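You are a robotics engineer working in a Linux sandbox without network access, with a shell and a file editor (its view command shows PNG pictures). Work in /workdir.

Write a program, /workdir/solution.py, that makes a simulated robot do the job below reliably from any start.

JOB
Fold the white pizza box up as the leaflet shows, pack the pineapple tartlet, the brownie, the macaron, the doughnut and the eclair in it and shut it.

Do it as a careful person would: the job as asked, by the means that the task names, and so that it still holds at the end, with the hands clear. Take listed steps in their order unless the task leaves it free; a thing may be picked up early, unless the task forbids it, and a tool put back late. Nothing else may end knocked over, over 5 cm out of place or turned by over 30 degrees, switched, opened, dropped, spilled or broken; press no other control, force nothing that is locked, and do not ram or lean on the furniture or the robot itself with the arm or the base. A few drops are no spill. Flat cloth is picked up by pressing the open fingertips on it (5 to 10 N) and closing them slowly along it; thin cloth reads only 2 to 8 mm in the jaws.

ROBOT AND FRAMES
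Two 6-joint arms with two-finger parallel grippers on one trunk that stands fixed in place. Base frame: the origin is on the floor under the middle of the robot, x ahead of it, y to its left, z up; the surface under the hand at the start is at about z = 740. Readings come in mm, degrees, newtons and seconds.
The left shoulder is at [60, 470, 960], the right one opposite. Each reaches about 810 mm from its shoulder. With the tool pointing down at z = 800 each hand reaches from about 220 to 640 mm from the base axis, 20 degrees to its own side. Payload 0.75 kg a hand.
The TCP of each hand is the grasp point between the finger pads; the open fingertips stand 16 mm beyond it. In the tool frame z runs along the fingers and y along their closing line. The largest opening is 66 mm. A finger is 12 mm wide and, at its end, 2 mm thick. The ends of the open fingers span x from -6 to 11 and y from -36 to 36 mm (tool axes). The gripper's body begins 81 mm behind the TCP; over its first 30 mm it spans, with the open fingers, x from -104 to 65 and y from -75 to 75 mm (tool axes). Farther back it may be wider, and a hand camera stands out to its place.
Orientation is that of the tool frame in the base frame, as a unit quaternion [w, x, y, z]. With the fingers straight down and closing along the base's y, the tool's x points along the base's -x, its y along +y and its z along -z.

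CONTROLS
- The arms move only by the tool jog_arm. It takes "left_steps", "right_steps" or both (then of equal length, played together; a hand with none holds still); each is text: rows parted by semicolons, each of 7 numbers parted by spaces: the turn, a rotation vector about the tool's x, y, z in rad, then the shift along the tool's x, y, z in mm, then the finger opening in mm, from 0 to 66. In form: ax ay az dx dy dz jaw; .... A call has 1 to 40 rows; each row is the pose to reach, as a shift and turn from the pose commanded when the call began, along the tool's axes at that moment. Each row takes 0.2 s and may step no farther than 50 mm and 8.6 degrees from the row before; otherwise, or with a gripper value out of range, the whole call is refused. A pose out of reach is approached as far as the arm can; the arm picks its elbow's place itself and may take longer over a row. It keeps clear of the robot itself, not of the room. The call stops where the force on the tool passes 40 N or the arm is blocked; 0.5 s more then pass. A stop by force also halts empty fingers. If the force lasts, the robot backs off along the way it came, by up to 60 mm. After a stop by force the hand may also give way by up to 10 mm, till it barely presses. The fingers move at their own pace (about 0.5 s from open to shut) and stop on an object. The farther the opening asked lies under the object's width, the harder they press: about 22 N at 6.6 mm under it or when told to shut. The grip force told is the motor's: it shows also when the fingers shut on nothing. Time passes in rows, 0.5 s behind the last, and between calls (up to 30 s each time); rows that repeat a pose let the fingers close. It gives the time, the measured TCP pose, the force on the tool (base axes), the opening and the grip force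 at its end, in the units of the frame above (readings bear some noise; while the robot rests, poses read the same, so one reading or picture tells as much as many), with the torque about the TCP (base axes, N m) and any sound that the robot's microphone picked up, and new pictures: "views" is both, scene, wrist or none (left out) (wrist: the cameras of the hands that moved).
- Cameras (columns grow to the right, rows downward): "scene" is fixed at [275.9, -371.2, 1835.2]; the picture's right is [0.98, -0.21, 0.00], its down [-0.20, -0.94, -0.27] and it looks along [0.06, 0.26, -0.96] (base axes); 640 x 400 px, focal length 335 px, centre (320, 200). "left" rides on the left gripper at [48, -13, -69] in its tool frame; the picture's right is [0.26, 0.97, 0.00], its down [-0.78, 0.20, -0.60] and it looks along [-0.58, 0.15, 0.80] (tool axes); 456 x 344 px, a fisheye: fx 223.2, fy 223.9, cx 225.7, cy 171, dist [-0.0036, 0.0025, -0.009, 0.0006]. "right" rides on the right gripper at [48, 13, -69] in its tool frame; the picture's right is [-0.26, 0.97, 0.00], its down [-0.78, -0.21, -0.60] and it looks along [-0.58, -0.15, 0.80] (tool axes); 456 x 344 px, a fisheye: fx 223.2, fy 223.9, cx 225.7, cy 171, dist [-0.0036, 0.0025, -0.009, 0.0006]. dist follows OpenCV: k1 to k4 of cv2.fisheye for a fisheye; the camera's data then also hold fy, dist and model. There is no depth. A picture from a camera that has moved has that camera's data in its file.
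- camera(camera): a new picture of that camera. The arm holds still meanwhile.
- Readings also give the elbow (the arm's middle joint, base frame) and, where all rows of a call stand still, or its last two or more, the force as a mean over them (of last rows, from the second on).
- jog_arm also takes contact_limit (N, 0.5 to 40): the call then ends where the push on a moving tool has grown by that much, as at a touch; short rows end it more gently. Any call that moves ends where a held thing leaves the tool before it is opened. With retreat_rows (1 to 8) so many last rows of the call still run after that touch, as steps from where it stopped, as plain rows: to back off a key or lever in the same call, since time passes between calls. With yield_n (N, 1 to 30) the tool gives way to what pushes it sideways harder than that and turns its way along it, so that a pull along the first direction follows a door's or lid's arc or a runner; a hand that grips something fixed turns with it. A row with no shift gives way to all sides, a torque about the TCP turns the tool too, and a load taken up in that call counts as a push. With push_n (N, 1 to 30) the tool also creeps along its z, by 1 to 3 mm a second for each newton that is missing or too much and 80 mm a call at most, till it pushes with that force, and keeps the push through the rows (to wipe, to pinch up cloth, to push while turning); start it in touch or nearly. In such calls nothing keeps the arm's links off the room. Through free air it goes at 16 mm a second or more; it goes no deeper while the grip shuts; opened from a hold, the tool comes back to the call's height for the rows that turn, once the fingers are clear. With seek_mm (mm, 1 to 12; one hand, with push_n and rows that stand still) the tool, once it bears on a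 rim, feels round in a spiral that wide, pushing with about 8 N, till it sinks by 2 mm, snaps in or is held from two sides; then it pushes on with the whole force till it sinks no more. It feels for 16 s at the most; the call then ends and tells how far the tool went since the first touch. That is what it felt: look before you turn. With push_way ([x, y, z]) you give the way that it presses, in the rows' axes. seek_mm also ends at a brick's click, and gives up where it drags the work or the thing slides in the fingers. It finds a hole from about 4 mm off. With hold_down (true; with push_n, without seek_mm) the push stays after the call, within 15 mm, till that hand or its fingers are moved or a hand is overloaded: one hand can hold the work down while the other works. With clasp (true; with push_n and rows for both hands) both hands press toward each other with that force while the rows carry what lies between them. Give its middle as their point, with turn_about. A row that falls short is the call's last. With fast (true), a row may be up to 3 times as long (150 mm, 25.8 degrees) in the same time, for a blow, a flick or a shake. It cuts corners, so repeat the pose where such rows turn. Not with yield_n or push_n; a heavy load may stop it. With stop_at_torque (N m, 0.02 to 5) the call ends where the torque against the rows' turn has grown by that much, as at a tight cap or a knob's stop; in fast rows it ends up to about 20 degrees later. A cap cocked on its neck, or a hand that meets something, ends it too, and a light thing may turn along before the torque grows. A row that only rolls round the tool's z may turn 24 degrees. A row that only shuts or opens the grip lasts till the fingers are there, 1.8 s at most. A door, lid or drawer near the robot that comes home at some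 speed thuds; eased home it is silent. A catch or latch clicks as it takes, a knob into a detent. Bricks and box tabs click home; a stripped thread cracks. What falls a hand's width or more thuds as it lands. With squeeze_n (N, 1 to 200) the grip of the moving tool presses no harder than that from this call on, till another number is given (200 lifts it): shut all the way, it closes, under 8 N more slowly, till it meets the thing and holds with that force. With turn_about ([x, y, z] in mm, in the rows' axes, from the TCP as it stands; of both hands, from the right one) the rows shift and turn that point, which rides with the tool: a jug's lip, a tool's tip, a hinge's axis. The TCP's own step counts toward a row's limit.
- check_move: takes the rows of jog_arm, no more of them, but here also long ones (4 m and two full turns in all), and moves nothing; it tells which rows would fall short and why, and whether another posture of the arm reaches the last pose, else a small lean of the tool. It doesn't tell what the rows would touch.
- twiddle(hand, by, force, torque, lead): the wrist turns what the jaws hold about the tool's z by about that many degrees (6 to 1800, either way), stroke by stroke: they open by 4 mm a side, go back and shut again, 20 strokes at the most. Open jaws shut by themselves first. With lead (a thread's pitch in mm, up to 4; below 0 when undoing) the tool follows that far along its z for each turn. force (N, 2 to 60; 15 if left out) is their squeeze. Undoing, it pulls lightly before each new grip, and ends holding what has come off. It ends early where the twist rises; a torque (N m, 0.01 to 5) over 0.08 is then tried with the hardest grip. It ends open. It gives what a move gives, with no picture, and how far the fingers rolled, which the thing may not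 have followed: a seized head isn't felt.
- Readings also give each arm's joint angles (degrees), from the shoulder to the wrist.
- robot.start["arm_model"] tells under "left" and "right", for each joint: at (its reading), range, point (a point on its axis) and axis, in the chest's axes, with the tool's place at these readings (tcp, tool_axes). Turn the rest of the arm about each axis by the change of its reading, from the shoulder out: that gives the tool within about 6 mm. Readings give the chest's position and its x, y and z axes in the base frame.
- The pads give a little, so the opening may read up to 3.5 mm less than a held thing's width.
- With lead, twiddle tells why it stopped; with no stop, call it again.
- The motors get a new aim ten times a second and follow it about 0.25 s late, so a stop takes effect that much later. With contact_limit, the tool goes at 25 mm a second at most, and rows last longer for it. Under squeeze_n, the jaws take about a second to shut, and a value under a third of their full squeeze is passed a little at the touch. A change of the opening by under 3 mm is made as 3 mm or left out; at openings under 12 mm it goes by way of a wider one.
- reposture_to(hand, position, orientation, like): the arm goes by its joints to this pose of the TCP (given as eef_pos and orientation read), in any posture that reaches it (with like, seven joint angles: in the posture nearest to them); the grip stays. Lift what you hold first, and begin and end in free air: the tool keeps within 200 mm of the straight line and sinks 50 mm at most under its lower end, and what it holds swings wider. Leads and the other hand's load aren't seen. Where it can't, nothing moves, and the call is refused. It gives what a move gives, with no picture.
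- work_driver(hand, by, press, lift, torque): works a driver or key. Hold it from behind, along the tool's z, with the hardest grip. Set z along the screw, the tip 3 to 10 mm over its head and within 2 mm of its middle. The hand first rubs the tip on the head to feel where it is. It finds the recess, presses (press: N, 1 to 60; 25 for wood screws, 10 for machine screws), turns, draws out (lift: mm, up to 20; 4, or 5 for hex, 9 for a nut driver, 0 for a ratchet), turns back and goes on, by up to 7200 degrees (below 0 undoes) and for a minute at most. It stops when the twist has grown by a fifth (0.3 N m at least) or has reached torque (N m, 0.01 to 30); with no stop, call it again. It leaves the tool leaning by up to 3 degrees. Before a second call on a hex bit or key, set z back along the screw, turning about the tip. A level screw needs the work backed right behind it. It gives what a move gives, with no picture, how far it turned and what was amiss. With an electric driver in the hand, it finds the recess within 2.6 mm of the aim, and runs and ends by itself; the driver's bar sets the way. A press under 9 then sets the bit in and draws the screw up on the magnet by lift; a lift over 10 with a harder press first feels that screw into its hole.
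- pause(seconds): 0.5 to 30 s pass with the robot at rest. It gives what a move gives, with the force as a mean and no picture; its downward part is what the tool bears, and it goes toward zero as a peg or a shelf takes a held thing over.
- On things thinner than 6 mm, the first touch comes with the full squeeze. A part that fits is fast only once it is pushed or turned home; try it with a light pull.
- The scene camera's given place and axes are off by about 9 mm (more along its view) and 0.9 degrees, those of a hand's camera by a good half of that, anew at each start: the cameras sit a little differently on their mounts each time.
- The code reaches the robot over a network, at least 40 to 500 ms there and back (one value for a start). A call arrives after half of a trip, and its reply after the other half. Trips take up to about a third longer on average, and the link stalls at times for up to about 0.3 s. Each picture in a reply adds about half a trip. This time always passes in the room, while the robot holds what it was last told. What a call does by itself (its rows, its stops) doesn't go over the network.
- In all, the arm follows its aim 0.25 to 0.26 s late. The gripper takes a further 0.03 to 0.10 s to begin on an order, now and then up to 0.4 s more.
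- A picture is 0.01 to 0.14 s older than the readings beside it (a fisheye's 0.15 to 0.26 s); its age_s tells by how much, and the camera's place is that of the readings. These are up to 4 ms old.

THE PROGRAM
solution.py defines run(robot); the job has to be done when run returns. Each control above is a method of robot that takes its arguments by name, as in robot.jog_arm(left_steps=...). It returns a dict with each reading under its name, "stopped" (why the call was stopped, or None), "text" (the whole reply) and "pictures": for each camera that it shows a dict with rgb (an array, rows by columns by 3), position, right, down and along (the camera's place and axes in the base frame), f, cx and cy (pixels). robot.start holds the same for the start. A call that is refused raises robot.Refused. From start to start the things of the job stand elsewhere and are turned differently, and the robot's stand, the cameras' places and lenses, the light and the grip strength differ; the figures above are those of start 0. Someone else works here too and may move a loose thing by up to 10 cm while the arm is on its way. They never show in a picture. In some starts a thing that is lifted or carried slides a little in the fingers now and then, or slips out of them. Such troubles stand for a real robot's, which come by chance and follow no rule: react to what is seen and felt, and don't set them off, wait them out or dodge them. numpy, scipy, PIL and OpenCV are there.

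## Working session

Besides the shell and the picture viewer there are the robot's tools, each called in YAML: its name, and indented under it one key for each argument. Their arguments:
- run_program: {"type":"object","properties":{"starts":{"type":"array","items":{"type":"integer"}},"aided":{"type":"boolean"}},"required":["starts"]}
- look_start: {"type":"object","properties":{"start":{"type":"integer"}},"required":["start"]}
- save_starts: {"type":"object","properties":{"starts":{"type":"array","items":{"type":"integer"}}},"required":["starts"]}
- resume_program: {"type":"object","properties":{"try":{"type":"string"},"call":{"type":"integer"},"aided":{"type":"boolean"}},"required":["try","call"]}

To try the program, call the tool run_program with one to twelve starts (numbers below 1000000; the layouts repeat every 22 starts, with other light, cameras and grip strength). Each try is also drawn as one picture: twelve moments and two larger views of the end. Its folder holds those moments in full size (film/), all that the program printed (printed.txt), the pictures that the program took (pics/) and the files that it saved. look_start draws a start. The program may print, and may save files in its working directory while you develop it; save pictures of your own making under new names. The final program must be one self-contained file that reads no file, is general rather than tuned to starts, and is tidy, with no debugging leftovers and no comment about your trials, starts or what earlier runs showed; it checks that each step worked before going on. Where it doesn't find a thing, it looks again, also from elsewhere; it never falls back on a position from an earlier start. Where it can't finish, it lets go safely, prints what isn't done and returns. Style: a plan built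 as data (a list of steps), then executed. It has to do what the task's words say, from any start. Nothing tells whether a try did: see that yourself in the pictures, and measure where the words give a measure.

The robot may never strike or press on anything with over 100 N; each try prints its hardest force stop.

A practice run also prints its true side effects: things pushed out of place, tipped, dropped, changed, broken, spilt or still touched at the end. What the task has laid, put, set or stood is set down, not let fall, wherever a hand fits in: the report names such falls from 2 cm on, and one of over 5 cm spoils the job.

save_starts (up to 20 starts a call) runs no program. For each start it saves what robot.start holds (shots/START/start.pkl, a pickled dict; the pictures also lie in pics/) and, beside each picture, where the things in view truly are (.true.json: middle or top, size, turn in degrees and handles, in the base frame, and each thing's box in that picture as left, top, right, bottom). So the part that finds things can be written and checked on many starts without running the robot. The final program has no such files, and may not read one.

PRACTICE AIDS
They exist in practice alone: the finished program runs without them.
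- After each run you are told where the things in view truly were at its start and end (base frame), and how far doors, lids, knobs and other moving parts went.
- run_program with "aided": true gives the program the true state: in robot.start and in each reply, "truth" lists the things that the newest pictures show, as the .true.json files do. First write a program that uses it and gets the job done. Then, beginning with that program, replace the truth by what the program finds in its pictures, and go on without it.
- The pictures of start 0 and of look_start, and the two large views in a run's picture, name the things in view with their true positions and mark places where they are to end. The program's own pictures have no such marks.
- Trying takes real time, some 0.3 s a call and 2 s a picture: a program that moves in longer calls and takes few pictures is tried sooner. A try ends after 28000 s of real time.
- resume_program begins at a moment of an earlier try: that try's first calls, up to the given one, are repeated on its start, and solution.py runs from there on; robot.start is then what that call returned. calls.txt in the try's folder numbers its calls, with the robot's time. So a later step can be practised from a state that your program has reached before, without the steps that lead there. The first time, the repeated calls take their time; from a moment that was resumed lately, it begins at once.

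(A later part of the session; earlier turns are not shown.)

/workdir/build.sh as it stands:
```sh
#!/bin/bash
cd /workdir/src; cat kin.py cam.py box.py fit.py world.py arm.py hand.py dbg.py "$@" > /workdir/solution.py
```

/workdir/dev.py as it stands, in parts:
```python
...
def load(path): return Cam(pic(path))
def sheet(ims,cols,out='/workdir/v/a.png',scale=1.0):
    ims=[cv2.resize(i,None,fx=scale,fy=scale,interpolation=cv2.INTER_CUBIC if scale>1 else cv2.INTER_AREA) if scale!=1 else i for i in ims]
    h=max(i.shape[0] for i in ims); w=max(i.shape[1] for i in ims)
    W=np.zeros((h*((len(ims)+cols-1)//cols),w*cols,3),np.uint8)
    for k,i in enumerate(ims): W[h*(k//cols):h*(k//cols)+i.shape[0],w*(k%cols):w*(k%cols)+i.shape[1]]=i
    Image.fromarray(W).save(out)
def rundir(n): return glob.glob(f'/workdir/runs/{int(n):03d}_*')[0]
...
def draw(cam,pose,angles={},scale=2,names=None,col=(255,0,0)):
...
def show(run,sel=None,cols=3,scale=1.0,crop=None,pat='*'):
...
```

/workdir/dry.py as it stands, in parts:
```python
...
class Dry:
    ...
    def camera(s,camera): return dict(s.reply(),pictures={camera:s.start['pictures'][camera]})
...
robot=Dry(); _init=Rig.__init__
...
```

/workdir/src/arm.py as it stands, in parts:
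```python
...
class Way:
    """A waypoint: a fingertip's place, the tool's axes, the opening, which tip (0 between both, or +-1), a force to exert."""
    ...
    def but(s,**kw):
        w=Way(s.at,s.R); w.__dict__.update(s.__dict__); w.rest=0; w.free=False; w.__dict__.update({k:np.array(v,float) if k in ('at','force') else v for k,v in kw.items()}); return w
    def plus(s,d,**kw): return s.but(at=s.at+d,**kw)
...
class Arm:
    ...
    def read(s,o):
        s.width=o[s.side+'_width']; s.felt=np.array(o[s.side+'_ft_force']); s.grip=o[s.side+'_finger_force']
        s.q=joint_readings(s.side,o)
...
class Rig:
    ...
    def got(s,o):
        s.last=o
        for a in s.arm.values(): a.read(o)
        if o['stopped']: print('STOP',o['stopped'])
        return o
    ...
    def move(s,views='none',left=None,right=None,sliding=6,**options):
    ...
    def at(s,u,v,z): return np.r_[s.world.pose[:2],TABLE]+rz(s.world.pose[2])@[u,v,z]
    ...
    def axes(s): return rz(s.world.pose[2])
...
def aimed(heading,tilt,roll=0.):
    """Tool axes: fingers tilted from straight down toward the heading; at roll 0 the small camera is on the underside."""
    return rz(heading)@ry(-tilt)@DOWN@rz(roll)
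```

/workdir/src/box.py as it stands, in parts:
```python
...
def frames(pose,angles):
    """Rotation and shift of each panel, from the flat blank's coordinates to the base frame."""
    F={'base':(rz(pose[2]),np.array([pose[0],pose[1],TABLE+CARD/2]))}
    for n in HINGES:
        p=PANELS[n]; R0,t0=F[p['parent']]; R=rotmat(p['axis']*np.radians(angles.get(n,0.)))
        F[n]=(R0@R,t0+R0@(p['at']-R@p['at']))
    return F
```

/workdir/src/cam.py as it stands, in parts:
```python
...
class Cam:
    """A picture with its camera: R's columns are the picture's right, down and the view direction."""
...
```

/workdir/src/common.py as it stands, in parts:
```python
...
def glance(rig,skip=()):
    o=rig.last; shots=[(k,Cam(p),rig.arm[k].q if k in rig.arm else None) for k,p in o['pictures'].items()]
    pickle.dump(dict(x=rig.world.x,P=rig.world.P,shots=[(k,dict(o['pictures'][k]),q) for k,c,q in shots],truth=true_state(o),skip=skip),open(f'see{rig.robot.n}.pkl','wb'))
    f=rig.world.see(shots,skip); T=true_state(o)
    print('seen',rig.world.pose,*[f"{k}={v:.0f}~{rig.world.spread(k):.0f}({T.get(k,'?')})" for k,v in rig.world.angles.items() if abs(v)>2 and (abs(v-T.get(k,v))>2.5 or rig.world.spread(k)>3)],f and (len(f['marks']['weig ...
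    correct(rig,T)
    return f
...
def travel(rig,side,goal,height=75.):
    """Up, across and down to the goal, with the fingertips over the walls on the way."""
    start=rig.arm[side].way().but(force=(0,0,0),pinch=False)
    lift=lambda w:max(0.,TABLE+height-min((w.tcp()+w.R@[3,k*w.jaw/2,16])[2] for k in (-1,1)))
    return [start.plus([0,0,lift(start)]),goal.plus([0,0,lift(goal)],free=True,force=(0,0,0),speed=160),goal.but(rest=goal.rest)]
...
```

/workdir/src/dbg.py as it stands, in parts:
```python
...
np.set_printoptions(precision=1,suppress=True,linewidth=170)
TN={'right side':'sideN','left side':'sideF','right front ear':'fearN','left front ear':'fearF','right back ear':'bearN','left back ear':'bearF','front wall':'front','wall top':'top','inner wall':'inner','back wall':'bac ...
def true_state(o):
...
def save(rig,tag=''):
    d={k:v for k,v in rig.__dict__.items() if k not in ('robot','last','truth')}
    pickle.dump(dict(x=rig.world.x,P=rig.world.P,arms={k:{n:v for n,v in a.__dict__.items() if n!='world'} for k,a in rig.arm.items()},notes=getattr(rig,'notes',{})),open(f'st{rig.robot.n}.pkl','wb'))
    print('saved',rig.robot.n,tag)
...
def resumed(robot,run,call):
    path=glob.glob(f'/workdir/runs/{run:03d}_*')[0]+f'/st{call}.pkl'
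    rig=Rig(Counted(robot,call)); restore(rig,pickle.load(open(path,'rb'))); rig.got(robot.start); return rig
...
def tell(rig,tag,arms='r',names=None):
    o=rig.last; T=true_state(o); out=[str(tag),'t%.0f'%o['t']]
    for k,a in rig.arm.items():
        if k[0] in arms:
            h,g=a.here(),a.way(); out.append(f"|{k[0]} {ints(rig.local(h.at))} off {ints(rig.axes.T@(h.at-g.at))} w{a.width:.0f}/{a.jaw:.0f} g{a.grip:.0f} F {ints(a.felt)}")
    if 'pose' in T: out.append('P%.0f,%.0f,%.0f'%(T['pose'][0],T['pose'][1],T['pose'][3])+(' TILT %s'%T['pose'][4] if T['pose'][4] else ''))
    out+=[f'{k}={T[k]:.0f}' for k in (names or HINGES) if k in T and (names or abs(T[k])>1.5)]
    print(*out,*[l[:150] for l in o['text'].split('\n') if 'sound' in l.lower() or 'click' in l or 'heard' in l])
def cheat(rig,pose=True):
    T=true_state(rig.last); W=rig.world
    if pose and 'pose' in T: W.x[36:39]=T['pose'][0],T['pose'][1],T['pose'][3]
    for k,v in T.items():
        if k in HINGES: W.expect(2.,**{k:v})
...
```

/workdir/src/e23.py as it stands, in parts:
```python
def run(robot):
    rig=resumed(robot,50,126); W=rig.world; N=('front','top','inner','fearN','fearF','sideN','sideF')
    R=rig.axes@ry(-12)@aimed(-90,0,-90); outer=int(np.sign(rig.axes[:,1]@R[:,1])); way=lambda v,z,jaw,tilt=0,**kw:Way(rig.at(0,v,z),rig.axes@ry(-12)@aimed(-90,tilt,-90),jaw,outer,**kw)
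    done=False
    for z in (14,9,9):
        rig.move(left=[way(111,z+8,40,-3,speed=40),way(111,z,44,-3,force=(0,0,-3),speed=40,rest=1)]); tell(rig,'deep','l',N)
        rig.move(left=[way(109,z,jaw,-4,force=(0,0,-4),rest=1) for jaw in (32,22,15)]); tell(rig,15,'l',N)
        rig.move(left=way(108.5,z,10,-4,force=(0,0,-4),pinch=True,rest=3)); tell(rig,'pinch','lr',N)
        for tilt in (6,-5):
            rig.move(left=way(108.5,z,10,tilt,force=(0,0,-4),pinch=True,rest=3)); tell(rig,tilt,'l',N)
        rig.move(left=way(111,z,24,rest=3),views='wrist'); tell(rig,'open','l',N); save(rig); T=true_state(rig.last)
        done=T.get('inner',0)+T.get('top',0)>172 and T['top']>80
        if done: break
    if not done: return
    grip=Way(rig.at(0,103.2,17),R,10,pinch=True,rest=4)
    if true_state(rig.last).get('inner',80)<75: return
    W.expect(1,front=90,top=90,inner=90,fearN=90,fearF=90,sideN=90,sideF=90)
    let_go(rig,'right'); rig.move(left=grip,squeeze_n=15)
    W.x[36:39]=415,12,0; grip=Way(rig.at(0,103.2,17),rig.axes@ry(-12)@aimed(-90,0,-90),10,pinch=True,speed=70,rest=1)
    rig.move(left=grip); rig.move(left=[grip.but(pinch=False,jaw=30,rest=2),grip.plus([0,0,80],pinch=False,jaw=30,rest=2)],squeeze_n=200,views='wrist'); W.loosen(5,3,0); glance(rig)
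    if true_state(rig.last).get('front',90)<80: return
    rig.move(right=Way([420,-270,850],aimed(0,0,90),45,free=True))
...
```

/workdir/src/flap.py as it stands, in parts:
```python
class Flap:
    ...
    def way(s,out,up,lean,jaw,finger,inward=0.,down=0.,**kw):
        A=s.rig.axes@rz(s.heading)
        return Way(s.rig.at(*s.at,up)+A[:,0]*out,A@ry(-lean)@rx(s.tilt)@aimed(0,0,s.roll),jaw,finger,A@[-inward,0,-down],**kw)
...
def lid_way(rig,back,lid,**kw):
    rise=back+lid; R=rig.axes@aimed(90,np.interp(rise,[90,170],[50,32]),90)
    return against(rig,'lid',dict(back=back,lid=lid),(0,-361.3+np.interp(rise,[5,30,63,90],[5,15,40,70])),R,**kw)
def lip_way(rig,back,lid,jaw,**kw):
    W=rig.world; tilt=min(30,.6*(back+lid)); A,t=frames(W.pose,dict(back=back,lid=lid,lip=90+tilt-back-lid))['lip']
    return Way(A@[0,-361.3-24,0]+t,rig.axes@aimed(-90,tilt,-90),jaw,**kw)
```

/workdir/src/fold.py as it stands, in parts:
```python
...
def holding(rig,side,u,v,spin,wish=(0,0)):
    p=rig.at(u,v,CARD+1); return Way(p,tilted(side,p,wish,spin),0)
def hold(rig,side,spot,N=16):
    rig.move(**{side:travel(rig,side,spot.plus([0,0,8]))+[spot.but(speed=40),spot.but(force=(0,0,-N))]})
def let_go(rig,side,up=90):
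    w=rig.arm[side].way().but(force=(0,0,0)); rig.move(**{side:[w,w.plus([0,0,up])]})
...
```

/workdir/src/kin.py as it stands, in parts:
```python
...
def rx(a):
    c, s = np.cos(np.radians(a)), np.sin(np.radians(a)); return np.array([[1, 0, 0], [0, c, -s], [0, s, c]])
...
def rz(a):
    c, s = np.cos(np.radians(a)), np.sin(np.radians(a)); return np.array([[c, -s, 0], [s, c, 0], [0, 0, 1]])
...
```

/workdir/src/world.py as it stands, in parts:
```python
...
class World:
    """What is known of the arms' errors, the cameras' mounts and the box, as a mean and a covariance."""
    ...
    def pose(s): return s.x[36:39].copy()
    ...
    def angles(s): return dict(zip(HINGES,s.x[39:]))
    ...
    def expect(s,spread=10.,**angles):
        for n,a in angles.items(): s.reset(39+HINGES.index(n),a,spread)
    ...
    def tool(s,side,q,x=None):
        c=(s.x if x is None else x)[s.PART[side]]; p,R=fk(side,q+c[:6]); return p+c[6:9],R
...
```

```bash
cd /workdir && python - <<'EOF'
s=open('src/e23.py').read()
a=s.index("    done=False"); b=s.index("    if not done: return")
new='''    z=15
    rig.move(left=[way(111,z+8,40,3,speed=40),way(111,z,44,4,force=(0,0,-2),speed=40,rest=1)]); tell(rig,'deep','l',N)
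    rig.move(left=[way(109,z,jaw,5,force=(0,0,-2),rest=1) for jaw in (32,22,15)]); tell(rig,15,'l',N)
    for k in range(3):
        rig.move(left=way(108.5,z,10,6,pinch=True,rest=3)); tell(rig,'pinch','l',N)
        rig.move(left=way(108.5,z,10,-6,pinch=True,rest=2)); tell(rig,-6,'l',N)
        rig.move(left=[way(110,z,20,-4,rest=1),way(110,z,20,6)]); tell(rig,'open','l',N); T=true_state(rig.last)
    done=T.get('inner',0)+T.get('top',0)>172 and T['top']>79
    save(rig)
'''
s=s[:a]+new+s[b:]
open('src/e23.py','w').write(s)
EOF
./build.sh common.py fold.py front.py flap.py e23.py && python dry.py 6 | cut -c1-200
```

```text
0 run 756 | hands-15 1 rail/mount 3/4
1 run 757 | hands-15 5 rail/mount 0/6
3 run 760 | hands-15 4 rail/mount 2/4
4 run 761 | hands-15 1 rail/mount 0/4
6 run 760 | hands-15 4 rail/mount 2/4
7 run 761 | hands-15 1 rail/mount 0/4
9 run 760 | hands-15 4 rail/mount 2/4
10 run 761 | hands-15 1 rail/mount 0/4
time 18 calls 11 pics 0
```

resume_program:
  try: "050_start10"
  call: 126
  aided: true

```text
start 10: the program crashed; ended at 552 s after 61 calls; force stops 1, the hardest at 58 N; side effects: sweets box is still touched; picture: runs/053_start10/film.png
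truly, at the start (base frame, mm): white pizza box middle [426.0, -47.0, 741.0], turned 176.0 degrees; pineapple tartlet middle [353.0, 271.0, 756.0], turned -76.0 degrees; white pizza box inside top [426.0, -49.0, 743.0], turned 176.0 degrees; brownie middle [329.0, 370.0, 755.0], turned -64.0 degrees; macaron middle [433.0, 284.0, 756.0], turned -76.0 degrees; doughnut middle [508.0, 310.0, 754.0], turned -76.0 degrees; eclair middle [449.0, 397.0, 755.0], turned -68.0 degrees; white pizza box right side middle [299.0, -37.0, 741.0], turned to 0.0 degrees (shut 90.0, open 0.0); white pizza box right front ear middle [310.0, 95.0, 741.0], turned to -0.0 degrees (shut 90.0, open 0.0); white pizza box front wall middle [436.0, 85.0, 741.0], turned to -0.0 degrees (shut 90.0, open 0.0); white pizza box wall top middle [439.0, 113.0, 741.0], turned to -0.0 degrees (shut 90.0, open 0.0); white pizza box right back ear middle [289.0, -169.0, 741.0], turned to 0.0 degrees (shut 90.0, open 0.0); white pizza box inner wall middle [441.0, 142.0, 741.0], turned to 0.0 degrees (shut 90.0, open 0.0); baking tray middle [417.0, 338.0, 746.0], turned -76.0 degrees; white pizza box back wall middle [416.0, -179.0, 741.0], turned to -0.0 degrees (shut 90.0, open 0.0); white pizza box left side middle [553.0, -57.0, 741.0], turned to 0.0 degrees (shut 90.0, open 0.0)
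truly, at the end (base frame, mm): white pizza box middle [411.0, 17.0, 741.0], turned 177.0 degrees; pineapple tartlet middle [353.0, 271.0, 756.0], turned -76.0 degrees; white pizza box inside top [411.0, 16.0, 743.0], turned 177.0 degrees; brownie middle [329.0, 370.0, 755.0], turned -64.0 degrees; macaron middle [433.0, 284.0, 756.0], turned -76.0 degrees; doughnut middle [508.0, 310.0, 754.0], turned -76.0 degrees; eclair middle [449.0, 397.0, 755.0], turned -68.0 degrees; white pizza box lid flap middle [392.0, -341.0, 763.0], turned to 95.9 degrees (shut 90.0, open 0.0); white pizza box inner wall middle [416.0, 117.0, 768.0], turned to 96.3 degrees (shut 90.0, open 0.0); white pizza box front wall middle [417.0, 124.0, 767.0], turned to 89.5 degrees (shut 90.0, open 0.0); white pizza box wall top middle [416.0, 121.0, 793.0], turned to 82.8 degrees (shut 90.0, open 0.0); white pizza box left side middle [512.0, 12.0, 767.0], turned to 91.3 degrees (shut 90.0, open 0.0); white pizza box right side middle [310.0, 23.0, 767.0], turned to 91.3 degrees (shut 90.0, open 0.0); white pizza box left back ear middle [478.0, -89.0, 766.0], turned to 91.2 degrees (shut 90.0, open 0.0); white pizza box right back ear middle [333.0, -81.0, 766.0], turned to 91.7 degrees (shut 90.0, open 0.0); white pizza box lid middle [397.0, -242.0, 742.0], turned to -0.0 degrees (shut 90.0, open 0.0)
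truly, parts that move: white pizza box right side turns from 90 (shut) to 0 (open) degrees: 0 at the start, 0 to 91.5 on the way, 91.3 at the end; white pizza box right front ear turns from 90 (shut) to 0 (open) degrees: -0 at the start, -0 to -0 on the way, -0 at the end; white pizza box front wall turns from 90 (shut) to 0 (open) degrees: -0 at the start, -0 to 90.5 on the way, 89.5 at the end; white pizza box wall top turns from 90 (shut) to 0 (open) degrees: -0 at the start, -0 to 94.3 on the way, 82.8 at the end; white pizza box right back ear turns from 90 (shut) to 0 (open) degrees: 0 at the start, 0 to 92 on the way, 91.7 at the end; white pizza box inner wall turns from 90 (shut) to 0 (open) degrees: 0 at the start, 0 to 103.5 on the way, 96.3 at the end; white pizza box back wall turns from 90 (shut) to 0 (open) degrees: -0 at the start, -0.1 to 0.2 on the way, 0.1 at the end; white pizza box left side turns from 90 (shut) to 0 (open) degrees: 0 at the start, 0 to 91.5 on the way, 91.3 at the end
t448 P410,14,0 wingF=14
pinch t453 |r 89,-297,3 off 1,-2,0 w48/51 g10 F 16,2,7 P410,14,0 wingF=14
45.0 t457 |r 87,-300,5 off -1,-5,0 w39/47 g8 F 15,0,16 P412,13,-2 wingF=67
seen [416.3  10.8  -2.1] wingN=96~6(94.9) wingF=35~2(31.1) (49, 0.59) [413.0, 13.0, 741.0, -2.0, 0]
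open 29 t461 P413,13,-2 wingF=31
100 t465 |r 96,-299,36 off 3,-4,3 w46/45 g3 F 18,4,-4 P414,12,-3 wingF=88
flat t468 |r 66,-296,7 off 0,-1,1 w45/45 g0 F 5,0,16 P414,12,-3 wingF=172
seen [416.8   8.9  -2.8] wingF=96~6(94.0) (49, 0.61) [414.0, 12.0, 741.0, -3.0, 0]
off t471 P414,12,-3 wingF=94
saved 167 
seen [417.8  10.6  -3.1] (24, 0.86) [414.0, 12.0, 741.0, -3.0, 0]
pinch t481 |r -2,-356,3 off -2,-4,0 w47/52 g9 F -8,-8,25 P414,13,-3
28.5 t485 |r -1,-356,4 off -1,-4,0 w45/46 g9 F -10,-16,20 P414,13,-3
seen [419.2  11.   -3.4] (25, 0.87) [414.0, 13.0, 741.0, -3.0, 0]
open 12 t489 P414,13,-3
pinch t494 |r -2,-355,3 off -2,-3,0 w47/51 g9 F -10,-8,23 P414,13,-3
50.0 t498 |r -2,-355,5 off -2,-2,1 w40/46 g9 F -10,-15,18 P414,13,-3
seen [418.7  12.4  -3.4] (24, 0.74) [414.0, 13.0, 741.0, -3.0, 0]
open 32 t502 P414,13,-3
100 t506 |r 1,-361,33 off 1,-3,0 w46/45 g2 F -10,-9,3 P414,13,-3
flat t521 |r 0,-333,7 off 0,-3,1 w46/45 g2 F -5,-4,18 P414,13,-3
seen [419.7  10.9  -3.8] lip=96~6(?) (22, 0.58) [414.0, 13.0, 741.0, -3.0, 0]
off t524 P414,13,-3
saved 180 
lifted t542 |r -2,-210,249 off -2,-1,0 w0/3 g11 F -13,-14,-5 P411,17,-3 back=0 wingF=94 bearN=92 bearF=91
seen [417.2  12.2  -3.5] (213, 0.63) [411.0, 17.0, 741.0, -3.0, 0]
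free t546 P411,17,-3 back=0 bearN=92 bearF=91
saved 186 
STOP stopped in row 21 (right hand): the force on the tool passed its limit at 58 N (the readings are from after the stop); the commanded pose is now the measured one
Traceback (most recent call last):
  File "solution.py", line 784, in run
    rig.move(right=[w.plus([0,-60,110],free=True),w.plus([0,-40,10]),w.but(speed=50)]); tell(rig,'under','r',N)
    ~~~~~~~~^^^^^^^^^^^^^^^^^^^^^^^^^^^^^^^^^^^^^^^^^^^^^^^^^^^^^^^^^^^^^^^^^^^^^^^^^^
  File "solution.py", line 440, in move
    raise Stopped(o['stopped'] or 'a row fell short')
<run_path>.Stopped: stopped in row 21 (right hand): the force on the tool passed its limit at 58 N (the readings are from after the stop); the commanded pose is now the measured one
```

```bash
cd /workdir && head -48 runs/053_start10/printed.txt | cut -c1-170; sed -n 178,190p runs/053_start10/calls.txt;  python - <<'EOF'
from dev import *
show(53,slice(-9,None),cols=3,scale=.8)
EOF
```

```text
deep t350 |l 1,112,15 off 1,1,0 w44/44 g1 F 3,-4,6 P400,-86,2 front=88 top=90 inner=52 sideN=92 sideF=92
15 t352 |l -3,108,14 off -3,-1,-1 w18/15 g16 F 12,-22,-2 P400,-85,2 front=89 top=82 inner=85 sideN=91 sideF=91
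pinch t353 |l -2,107,15 off -2,-1,0 w12/10 g30 F 11,-20,-3 P400,-85,2 front=89 top=71 inner=103 sideN=91 sideF=91
-6 t355 |l -3,108,16 off -3,-1,1 w9/10 g32 F -15,21,5 P400,-85,2 front=90 top=77 inner=104 sideN=91 sideF=92
open t356 |l 1,109,18 off 1,-1,3 w20/20 g0 F 10,-15,-6 P400,-85,2 front=90 top=78 inner=100 sideN=91 sideF=92
pinch t357 |l 1,107,18 off 1,-2,3 w9/10 g33 F 12,-17,-1 P400,-86,2 front=90 top=80 inner=101 sideN=91 sideF=91
-6 t359 |l -1,108,19 off -1,0,4 w9/10 g33 F -11,18,4 P399,-85,2 front=90 top=81 inner=99 sideN=91 sideF=91 heard: click, click
open t360 |l 2,110,18 off 2,0,3 w20/20 g0 F 10,-14,-4 P399,-85,2 front=90 top=81 inner=98 sideN=91 sideF=91
pinch t362 |l 3,107,19 off 3,-1,4 w9/10 g33 F 12,-18,-1 P400,-85,2 front=90 top=82 inner=98 sideN=91 sideF=91
-6 t363 |l 1,108,19 off 1,0,4 w9/10 g33 F -11,19,5 P399,-85,2 front=90 top=83 inner=98 sideN=91 sideF=91
open t364 |l 1,110,18 off 1,0,3 w20/20 g0 F 9,-15,-5 P399,-85,2 front=90 top=82 inner=97 sideN=91 sideF=91
saved 137 
seen [413.4  11.4   0.5] top=90~1(82.7) inner=90~1(96.5) (28, 0.79) [411.0, 13.0, 742.0, 0.0, 0]
CORRECT top 90 82.7
CORRECT inner 90 96.5
hold t387 |l -2,-124,4 off -2,1,0 w0/0 g26 F 3,-3,19 P411,13,0 sideN=91 sideF=91
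saved 143 
seen [414.2  10.6   0.6] (32, 0.85) [411.0, 13.0, 741.0, 0.0, 0]
pinch t395 |r -92,-235,2 off -4,0,0 w46/52 g9 F -11,-3,20 P410,13,0 wingN=0
28.5 t400 |r -92,-235,3 off -4,0,0 w44/46 g9 F -20,-5,17 P410,14,1 wingN=35
seen [413.6  10.4   1. ] wingN=9~2(11.9) (33, 0.82) [410.0, 14.0, 741.0, 1.0, 0]
open 12 t404 P410,14,1 wingN=12
pinch t409 |r -91,-237,3 off -3,-2,0 w46/51 g10 F -13,-6,22 P410,14,1 wingN=12
50.0 t412 |r -93,-237,5 off -5,-2,1 w39/46 g8 F -23,-7,17 P410,14,1 wingN=72
seen [414.6  11.5   1. ] wingN=37~2(33.0) (30, 0.8) [410.0, 14.0, 741.0, 1.0, 0]
open 31 t416 P410,14,1 wingN=33
100 t420 |r -97,-235,33 off -4,0,0 w46/45 g3 F -15,-9,7 P410,14,1 wingN=93
flat t424 |r -67,-235,7 off 0,0,1 w46/45 g1 F -3,-3,18 P410,15,1 wingN=172
seen [413.9  11.8   1.1] wingN=96~6(94.9) (24, 0.86) [409.0, 15.0, 741.0, 1.0, 0]
off t427 P409,15,1 wingN=95
saved 155 
seen [412.9  12.5   1.1] wingN=96~6(94.9) (49, 0.7) [409.0, 15.0, 741.0, 1.0, 0]
pinch t439 |r 88,-296,3 off 0,-1,0 w51/52 g10 F 23,7,6 P409,15,1 wingF=0
28.5 t444 |r 86,-298,4 off -2,-3,0 w46/50 g7 F 17,3,7 P410,14,0 wingF=37
seen [414.   12.   -0.2] wingN=96~6(94.9) wingF=11~2(13.6) (51, 0.69) [410.0, 14.0, 741.0, 0.0, 0]
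open 12 t448 P410,14,0 wingF=14
pinch t453 |r 89,-297,3 off 1,-2,0 w48/51 g10 F 16,2,7 P410,14,0 wingF=14
45.0 t457 |r 87,-300,5 off -1,-5,0 w39/47 g8 F 15,0,16 P412,13,-2 wingF=67
seen [416.3  10.8  -2.1] wingN=96~6(94.9) wingF=35~2(31.1) (49, 0.59) [413.0, 13.0, 741.0, -2.0, 0]
open 29 t461 P413,13,-2 wingF=31
100 t465 |r 96,-299,36 off 3,-4,3 w46/45 g3 F 18,4,-4 P414,12,-3 wingF=88
flat t468 |r 66,-296,7 off 0,-1,1 w45/45 g0 F 5,0,16 P414,12,-3 wingF=172
seen [416.8   8.9  -2.8] wingF=96~6(94.0) (49, 0.61) [414.0, 12.0, 741.0, -3.0, 0]
off t471 P414,12,-3 wingF=94
saved 167 
seen [417.8  10.6  -3.1] (24, 0.86) [414.0, 12.0, 741.0, -3.0, 0]
pinch t481 |r -2,-356,3 off -2,-4,0 w47/52 g9 F -8,-8,25 P414,13,-3
28.5 t485 |r -1,-356,4 off -1,-4,0 w45/46 g9 F -10,-16,20 P414,13,-3
178 514.7 s jog_arm
179 520.9 s jog_arm
180 524.1 s jog_arm
181 532.1 s jog_arm
182 534.1 s jog_arm
183 537.9 s jog_arm
184 541.7 s jog_arm
185 544.1 s jog_arm
186 546.5 s jog_arm
187 551.5 s jog_arm
```

View /workdir/v/a.png

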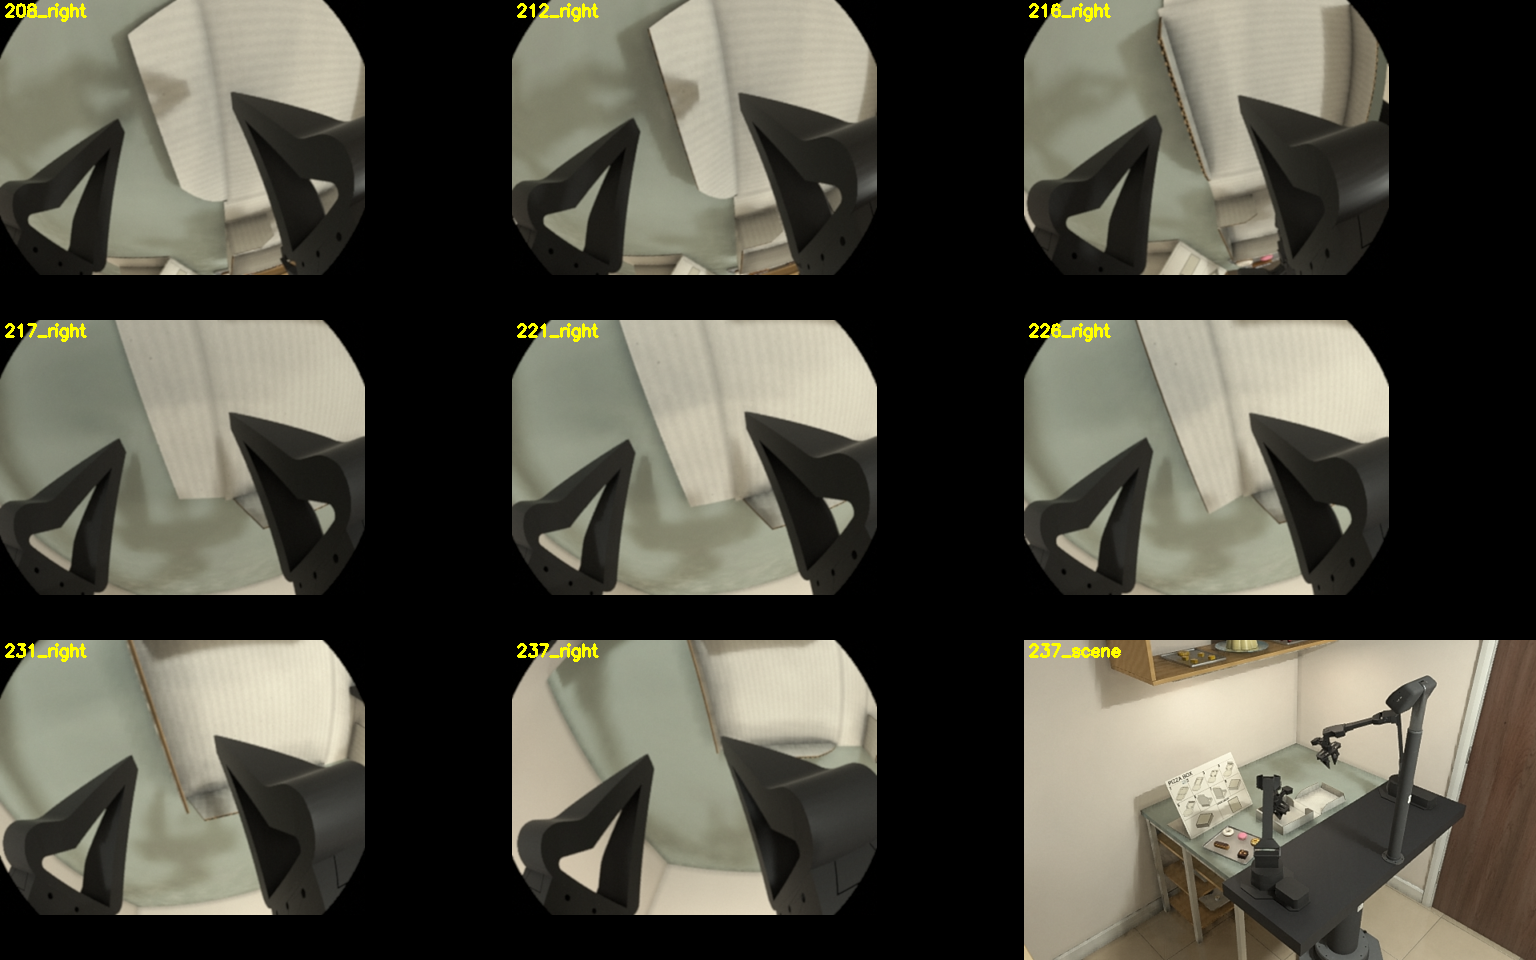

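```bash
cd /workdir && python - <<'EOF'
from dev import *
L=np.loadtxt(rundir(53)+'/log.txt')
d=pickle.load(open(rundir(53)+'/st180.pkl','rb'))
W=World(); W.x=d['x']
print(W.pose,W.angles)
for r in L[-16:]:
    side='left' if r[1] else 'right'
    q,c=r[2:8],r[8:14]
    p,R=W.tool(side,q); tip=p+R@[3,0,15.6]
    print(r[0],side[0],'tip',rz(-W.pose[2])@(tip-[*W.pose[:2],740]),'z',R[:,2],'y',R[:,1],'F',r[14:17])
EOF
ls runs/053_start10/ | head -40; sed -n 181,184p runs/053_start10/calls.txt
```

```text
[419.69  10.87  -3.8 ] {'front': np.float64(89.94463969459858), 'top': np.float64(83.00038308694577), 'inner': np.float64(96.86512156835667), 'back': np.float64(-0.05999446925314213), 'lid': np.float64(0.03208993382229426), 'lip': np.float64(96.0), 'sideN': np.float64(90.0), 'fearN': np.float64(90.0), 'bearN': np.float64(91.06919351165095), 'wingN': np.float64(96.81137315794157), 'sideF': np.float64(90.06628625454039), 'fearF': np.float64(89.999552894134), 'bearF': np.float64(90.64407242635183), 'wingF': np.float64(91.89044368788382)}
524.1 l tip [  -2.81 -124.09    3.29] z [ 0.14 -0.57 -0.81] y [ 0.09  0.82 -0.56] F [-1.2  0.3 22.8]
524.1 r tip [   1.96 -343.05   73.82] z [ 0.    0.05 -1.  ] y [0.06 1.   0.05] F [-0.4  0.4 -7.7]
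532.1 l tip [ 1.16 31.58  3.81] z [ 0.01 -0.3  -0.95] y [1.   0.   0.01] F [ 6.9 -5.4 20.9]
532.1 r tip [   4.32 -342.33   76.33] z [ 0.01  0.05 -1.  ] y [0.06 1.   0.06] F [ 0.9  1.3 -5.1]
534.1 l tip [ 1.29 31.38  3.82] z [ 0.01 -0.3  -0.95] y [1.   0.   0.01] F [ 5.5 -6.5 19.2]
534.1 r tip [   1.83 -349.77   36.01] z [ 0.02  0.02 -1.  ] y [0.06 1.   0.02] F [-5.5 10.5 20.8]
537.9 l tip [ 0.21 29.66  3.84] z [ 0.01 -0.3  -0.95] y [ 1.   -0.    0.01] F [ 5.5 -7.1 18.1]
537.9 r tip [   3.24 -340.52   39.62] z [ 0.04  0.04 -1.  ] y [0.07 1.   0.04] F [-7.2 15.4 28.4]
541.7 l tip [-0.16 30.06  3.92] z [ 0.01 -0.3  -0.95] y [ 1.   -0.    0.01] F [ 3.7 -5.8 18.9]
541.7 r tip [  -2.37 -210.08  248.68] z [-0.04 -0.5  -0.87] y [ 0.06  0.87 -0.5 ] F [-12.8 -13.7  -5. ]
544.1 l tip [-0.15 30.06  4.02] z [ 0.01 -0.3  -0.95] y [ 1.   -0.    0.01] F [ 4.4 -4.8 18.6]
544.1 r tip [  -1.63 -328.49  132.5 ] z [-0.02 -0.27 -0.96] y [ 0.07  0.96 -0.27] F [12.5  6.7 -1.8]
546.5 l tip [-0.16 30.16  4.02] z [ 0.01 -0.3  -0.95] y [ 1.   -0.    0.01] F [ 3.5 -4.8 18.6]
546.5 r tip [  -3.08 -332.59  181.93] z [-0.02 -0.26 -0.96] y [ 0.06  0.96 -0.27] F [ 0.   1.4 -7.3]
551.5 l tip [-0.59 30.35  3.81] z [ 0.   -0.3  -0.95] y [ 1.   -0.    0.01] F [ 0.2 -0.4  3.3]
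551.5 r tip [   1.09 -399.11    1.07] z [ 0.05  0.77 -0.63] y [0.04 0.63 0.78] F [-2.  -1.3  4.6]
calls.txt
film
film.png
log.txt
pics
printed.txt
see141.pkl
see144.pkl
see148.pkl
see152.pkl
see155.pkl
see156.pkl
see160.pkl
see164.pkl
see167.pkl
see168.pkl
see172.pkl
see176.pkl
see180.pkl
see186.pkl
solution.py
st137.pkl
st143.pkl
st155.pkl
st167.pkl
st180.pkl
st186.pkl
181 532.1 s jog_arm
182 534.1 s jog_arm
183 537.9 s jog_arm
184 541.7 s jog_arm
```

```bash
cd /workdir && sed -i "s/'left lid wing':'wingF'}/'left lid wing':'wingF','lid flap':'lip'}/" src/dbg.py && python - <<'EOF'
from dev import *
d=pickle.load(open(rundir(53)+'/see180.pkl','rb')); print(d['truth'])
s=pickle.load(open(rundir(53)+'/st180.pkl','rb'))
W=World(); W.x=s['x']
k,p,q=d['shots'][0]; cam=W.camera(k,Cam(p),q,W.x)
ims=[draw(cam,W.pose,{**W.angles,'lip':a},names=['lip','lid'],scale=1.5) for a in (96,115)]
sheet(ims,2)
print(s['arms']['right'])
EOF
```

```text
{'pose': [414.0, 13.0, 741.0, -3.0, 0], 'back': 0.0, 'lid flap': 103.5, 'bearN': 91.7, 'bearF': 91.3, 'lid': -0.0, 'wingF': 94.0, 'wingN': 94.9, 'sideN': 91.3, 'sideF': 91.4}
{'side': 'right', 'width': 45.1, 'felt': array([-0.4,  0.4, -7.7]), 'grip': 0.0, 'q': array([ 19.65,  16.32, 115.97,   6.48,  47.47,  22.6 ]), 'cmd': array([ 19.62,  14.01, 115.35,   6.38,  47.77,  22.75]), 'aim': array([ 19.75,  16.34, 115.89,   6.52,  47.63,  22.58]), 'goal': array([ 19.75,  16.34, 115.89,   6.52,  47.63,  22.58]), 'dir': array([-1., -1., -1., -1.,  1.,  1.]), 'jaw': 45.0, 'force': array([0., 0., 0.]), 'finger': np.int64(-1), 'pinch': False, 'slack': False}
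```

View /workdir/v/a.png

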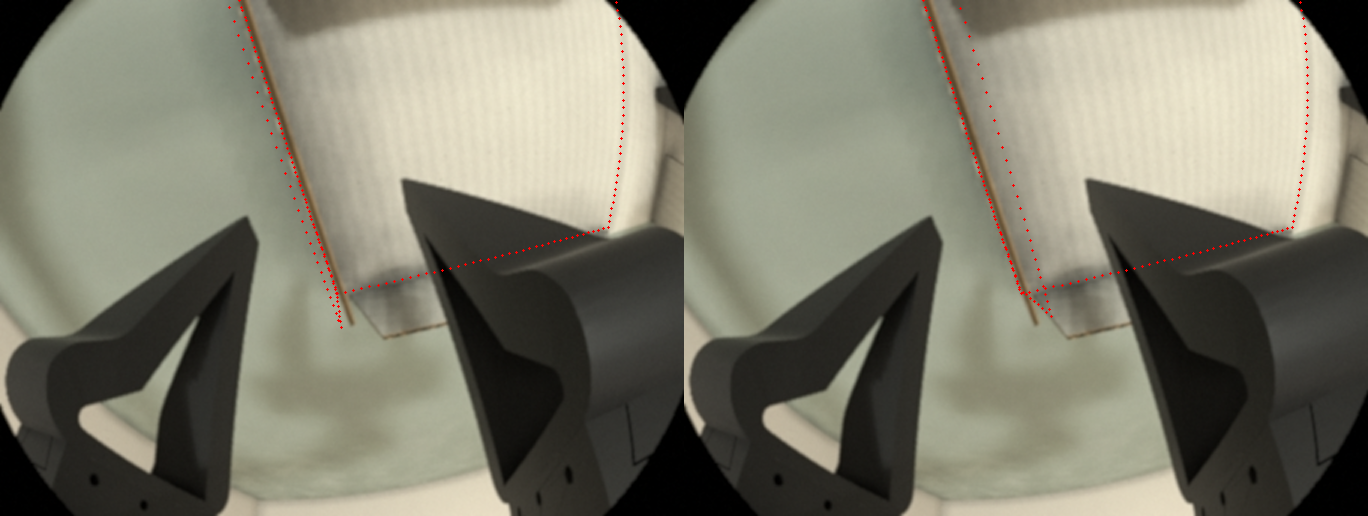

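```bash
cd /workdir && cat > src/e24.py <<'EOF'
def run(robot):
    rig=resumed(robot,53,180); W=rig.world; W.expect(2,lip=103)
    N=('back','lid','lip','wingN','wingF','bearN','bearF')
    hold(rig,'left',holding(rig,'left',0,30,-90,(0,-.3)),18)
    rig.move(right=travel(rig,'right',lip_way(rig,0,0,50,speed=50).plus(rig.axes[:,1]*8))); rig.move(right=lip_way(rig,0,0,3,pinch=True,rest=3).plus(rig.axes[:,1]*5,rest=3),squeeze_n=20); tell(rig,'pinched','r',N)
    rig.move(right=[lip_way(rig,b,b*.27,3,pinch=True) for b in np.linspace(5,52,8)]); tell(rig,'lifted','r',N)
    if rig.arm['right'].width<.5: return
    rig.move(right=[lip_way(rig,b,b*.2,3,pinch=True) for b in (40,30,22)]); w=lip_way(rig,22,4,40,rest=2)
    rig.move(right=[w,w.plus([0,0,50],rest=2)],squeeze_n=200,views='both'); W.expect(8,back=18,lid=0); glance(rig); tell(rig,'free','',N); save(rig)
    b=W.angles['back']; l=W.angles['lid']; w=lid_way(rig,b,l,off=3); z=w.R[:,2]
    if b+l<8: return
    rig.move(right=[w.plus([0,-60,110],free=True),w.plus([0,-40,10]),w.but(speed=50)]); tell(rig,'under','r',N)
    for part in np.array_split(np.linspace(b,91,12),2):
        rig.move(right=[lid_way(rig,x,np.interp(x,[b,b+15,90],[l,8,15])) for x in part]); tell(rig,int(part[-1]),'r',N)
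    rig.move(right=[lid_way(rig,x,4,off=o) for x,o in ((75,0),(60,0),(45,2),(30,6))],views='both'); tell(rig,'rest','',N); save(rig)
    let_go(rig,'left'); grip=Way(rig.at(0,103.2,30),rig.axes@aimed(-90,12,-90),34); rig.move(left=travel(rig,'left',grip)); rig.move(left=grip.but(jaw=10,pinch=True,rest=3))
    rig.move(right=[lid_way(rig,*x) for x in ((45,4),(60,8),(75,10),(90,15),(92,25),(92,35))]); tell(rig,35,'r',N)
    rig.move(left=[grip.but(rest=2),grip.plus([0,0,30]),grip.plus([0,60,35]),Way(rig.at(0,125,35),rig.axes@aimed(-90,35,-90),0),Way(rig.at(0,112,25),rig.axes@aimed(-90,35,-90),0)]); tell(rig,'stop','l',N)
    for part in ((45,55),(63,70),(75,80),(85,90)):
        rig.move(right=[lid_way(rig,91,x,speed=60) for x in part],views='both' if part[0]==75 else 'none'); tell(rig,part[-1],'r',N)
    for seconds in (1,30,30):
        rig.move(right=lid_way(rig,90,90,push=8,rest=2)); rig.got(robot.pause(seconds=seconds)); tell(rig,'held','r',N)
        rig.move(right=[lid_way(rig,90,x,speed=40) for x in (85,75,60)],views='scene'); tell(rig,'free','r',N)
        rig.move(right=[lid_way(rig,90,x,speed=60) for x in (70,80,85,90)]); save(rig)
    rig.move(right=lid_way(rig,90,90).plus([0,-40,120]),left=rig.arm['left'].way().plus([0,30,80]),views='both'); tell(rig,'end','',N)
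EOF
./build.sh common.py fold.py front.py flap.py e24.py && python dry.py 6 f | cut -c1-200
```

```text
0 hold 638 | left body 4 camera/top 35/36 | left base 0 finger+ 35/36
2 run 756 | right lip -3 finger+ 4/5
3 run 757 | right lip -2 finger+ 0/16
6 run 763 | right lid 3 finger+ 22/23 | right lip 3 finger+ 22/23
7 run 765 | right lid 1 finger+ 0/11 | right lip -1 finger- 2/11
9 run 766 | right lip -2 finger- 12/13
10 let_go 640 | left body 4 camera/top 8/13 | left base 0 finger+ 8/13
12 run 767 | left front 0 finger+ 0/4 | left top -1 finger- 3/4 | left inner -3 finger- 0/4
14 run 769 | left front 2 finger- 12/13
time 82 calls 29 pics 7
```

resume_program:
  try: "053_start10"
  call: 180
  aided: true

```text
start 10: the program ran to its end; ended at 544 s after 6 calls; force stops 0; side effects: sweets box is still touched; picture: runs/054_start10/film.png
truly, at the start (base frame, mm): white pizza box middle [426.0, -47.0, 741.0], turned 176.0 degrees; pineapple tartlet middle [353.0, 271.0, 756.0], turned -76.0 degrees; white pizza box inside top [426.0, -49.0, 743.0], turned 176.0 degrees; brownie middle [329.0, 370.0, 755.0], turned -64.0 degrees; macaron middle [433.0, 284.0, 756.0], turned -76.0 degrees; doughnut middle [508.0, 310.0, 754.0], turned -76.0 degrees; eclair middle [449.0, 397.0, 755.0], turned -68.0 degrees; white pizza box right side middle [299.0, -37.0, 741.0], turned to 0.0 degrees (shut 90.0, open 0.0); white pizza box right front ear middle [310.0, 95.0, 741.0], turned to -0.0 degrees (shut 90.0, open 0.0); white pizza box front wall middle [436.0, 85.0, 741.0], turned to -0.0 degrees (shut 90.0, open 0.0); white pizza box wall top middle [439.0, 113.0, 741.0], turned to -0.0 degrees (shut 90.0, open 0.0); white pizza box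 right back ear middle [289.0, -169.0, 741.0], turned to 0.0 degrees (shut 90.0, open 0.0); white pizza box inner wall middle [441.0, 142.0, 741.0], turned to 0.0 degrees (shut 90.0, open 0.0); baking tray middle [417.0, 338.0, 746.0], turned -76.0 degrees; white pizza box back wall middle [416.0, -179.0, 741.0], turned to -0.0 degrees (shut 90.0, open 0.0); white pizza box left side middle [553.0, -57.0, 741.0], turned to 0.0 degrees (shut 90.0, open 0.0)
truly, at the end (base frame, mm): white pizza box middle [411.0, 18.0, 741.0], turned 176.0 degrees; pineapple tartlet middle [353.0, 271.0, 756.0], turned -76.0 degrees; white pizza box inside top [411.0, 16.0, 743.0], turned 176.0 degrees; brownie middle [329.0, 370.0, 755.0], turned -64.0 degrees; macaron middle [433.0, 284.0, 756.0], turned -76.0 degrees; doughnut middle [508.0, 310.0, 754.0], turned -76.0 degrees; eclair middle [449.0, 397.0, 755.0], turned -68.0 degrees; white pizza box inner wall middle [418.0, 118.0, 768.0], turned to 96.4 degrees (shut 90.0, open 0.0); white pizza box front wall middle [419.0, 125.0, 767.0], turned to 89.5 degrees (shut 90.0, open 0.0); white pizza box wall top middle [418.0, 121.0, 793.0], turned to 82.8 degrees (shut 90.0, open 0.0); white pizza box left side middle [512.0, 11.0, 767.0], turned to 91.4 degrees (shut 90.0, open 0.0); white pizza box right side middle [311.0, 25.0, 767.0], turned to 91.3 degrees (shut 90.0, open 0.0); white pizza box lid flap middle [388.0, -339.0, 797.0], turned to 83.3 degrees (shut 90.0, open 0.0); white pizza box left back ear middle [477.0, -89.0, 766.0], turned to 91.2 degrees (shut 90.0, open 0.0); white pizza box right back ear middle [332.0, -79.0, 766.0], turned to 91.7 degrees (shut 90.0, open 0.0); white pizza box back wall middle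 [403.0, -113.0, 746.0], turned to 9.7 degrees (shut 90.0, open 0.0)
truly, parts that move: white pizza box right side turns from 90 (shut) to 0 (open) degrees: 0 at the start, 0 to 91.5 on the way, 91.3 at the end; white pizza box right front ear turns from 90 (shut) to 0 (open) degrees: -0 at the start, -0 to -0 on the way, -0 at the end; white pizza box front wall turns from 90 (shut) to 0 (open) degrees: -0 at the start, -0 to 90.5 on the way, 89.5 at the end; white pizza box wall top turns from 90 (shut) to 0 (open) degrees: -0 at the start, -0 to 94.3 on the way, 82.8 at the end; white pizza box right back ear turns from 90 (shut) to 0 (open) degrees: 0 at the start, 0 to 92 on the way, 91.7 at the end; white pizza box inner wall turns from 90 (shut) to 0 (open) degrees: 0 at the start, 0 to 103.5 on the way, 96.4 at the end; white pizza box back wall turns from 90 (shut) to 0 (open) degrees: -0 at the start, -0.1 to 53.3 on the way, 9.7 at the end; white pizza box left side turns from 90 (shut) to 0 (open) degrees: 0 at the start, 0 to 91.5 on the way, 91.4 at the end
pinched t536 |r 1,-358,27 off 1,-2,1 w8/3 g0 F 10,5,-6 P412,18,-3 lid=-0 lip=92 wingN=95 wingF=94
lifted t539 |r -2,-210,246 off -2,-2,-2 w2/3 g20 F -13,-15,-8 P412,18,-4 back=53 lid=10 lip=56 bearF=91
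seen [417.9  10.4  -3.7] back=13~2(9.7) lip=105~2(83.3) (186, 0.66) [411.0, 18.0, 741.0, -4.0, 0]
CORRECT lip 105 83.3
free t544 P411,18,-4 back=10 lip=83 bearN=92 bearF=91
saved 186
```

```bash
cd /workdir && cat >> src/flap.py <<'EOF'
def wing_way(rig,back,lid,jaw,**kw):
    A,t=frames(rig.world.pose,dict(back=back,lid=lid,wingN=92))['wingN']
    return Way(A@[-97-26,-290,0]+t,rig.axes@rx(-.45*(back+lid))@aimed(180,0,-90),jaw,**kw)
EOF
python - <<'EOF'
s=open('src/e24.py').read()
a=s.index("    rig.move(right=travel(rig,'right',lip_way"); b=s.index("    b=W.angles['back']")
new='''    rig.move(right=travel(rig,'right',wing_way(rig,0,0,46,speed=50))); rig.move(right=wing_way(rig,0,0,3,pinch=True,rest=6),squeeze_n=12); tell(rig,'pinched','r',N)
    rig.move(right=[wing_way(rig,b,b*.2,3,pinch=True) for b in np.linspace(5,62,8)]); tell(rig,'lifted','r',N)
    if rig.arm['right'].width<.5: return
    rig.move(right=[wing_way(rig,b,b*.1,3,pinch=True) for b in (50,40,32)]); w=wing_way(rig,32,3,40,rest=2)
    rig.move(right=[w,w.plus([0,0,50],rest=2)],squeeze_n=200,views='both'); W.expect(8,back=20,lid=-3); glance(rig); tell(rig,'free','',N); cheat(rig,False); save(rig)
'''
s=s[:a]+new+s[b:]
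s=s.replace("if b+l<8","if b+l<5")
open('src/e24.py','w').write(s)
EOF
./build.sh common.py fold.py front.py flap.py e24.py && python dry.py 6 f | cut -c1-200
```

```text
0 hold 638 | left body 4 camera/top 35/36 | left base 0 finger+ 35/36
2 run 759 | right wingN -3 finger+ 2/8
3 run 760 | right wingN 0 finger+ 0/15
6 run 766 | right lid 1 finger+ 32/33 | right lip 2 finger+ 32/33
7 run 768 | right lid -1 finger+ 0/11 | right lip -1 finger- 2/11
9 run 769 | right lip -1 finger- 12/13
10 let_go 640 | left body 4 camera/top 8/13 | left base 0 finger+ 8/13
12 run 770 | left front 0 finger+ 0/4 | left top -1 finger- 3/4 | left inner -3 finger- 0/4
14 run 772 | left front 2 finger- 12/13
time 86 calls 29 pics 7
```

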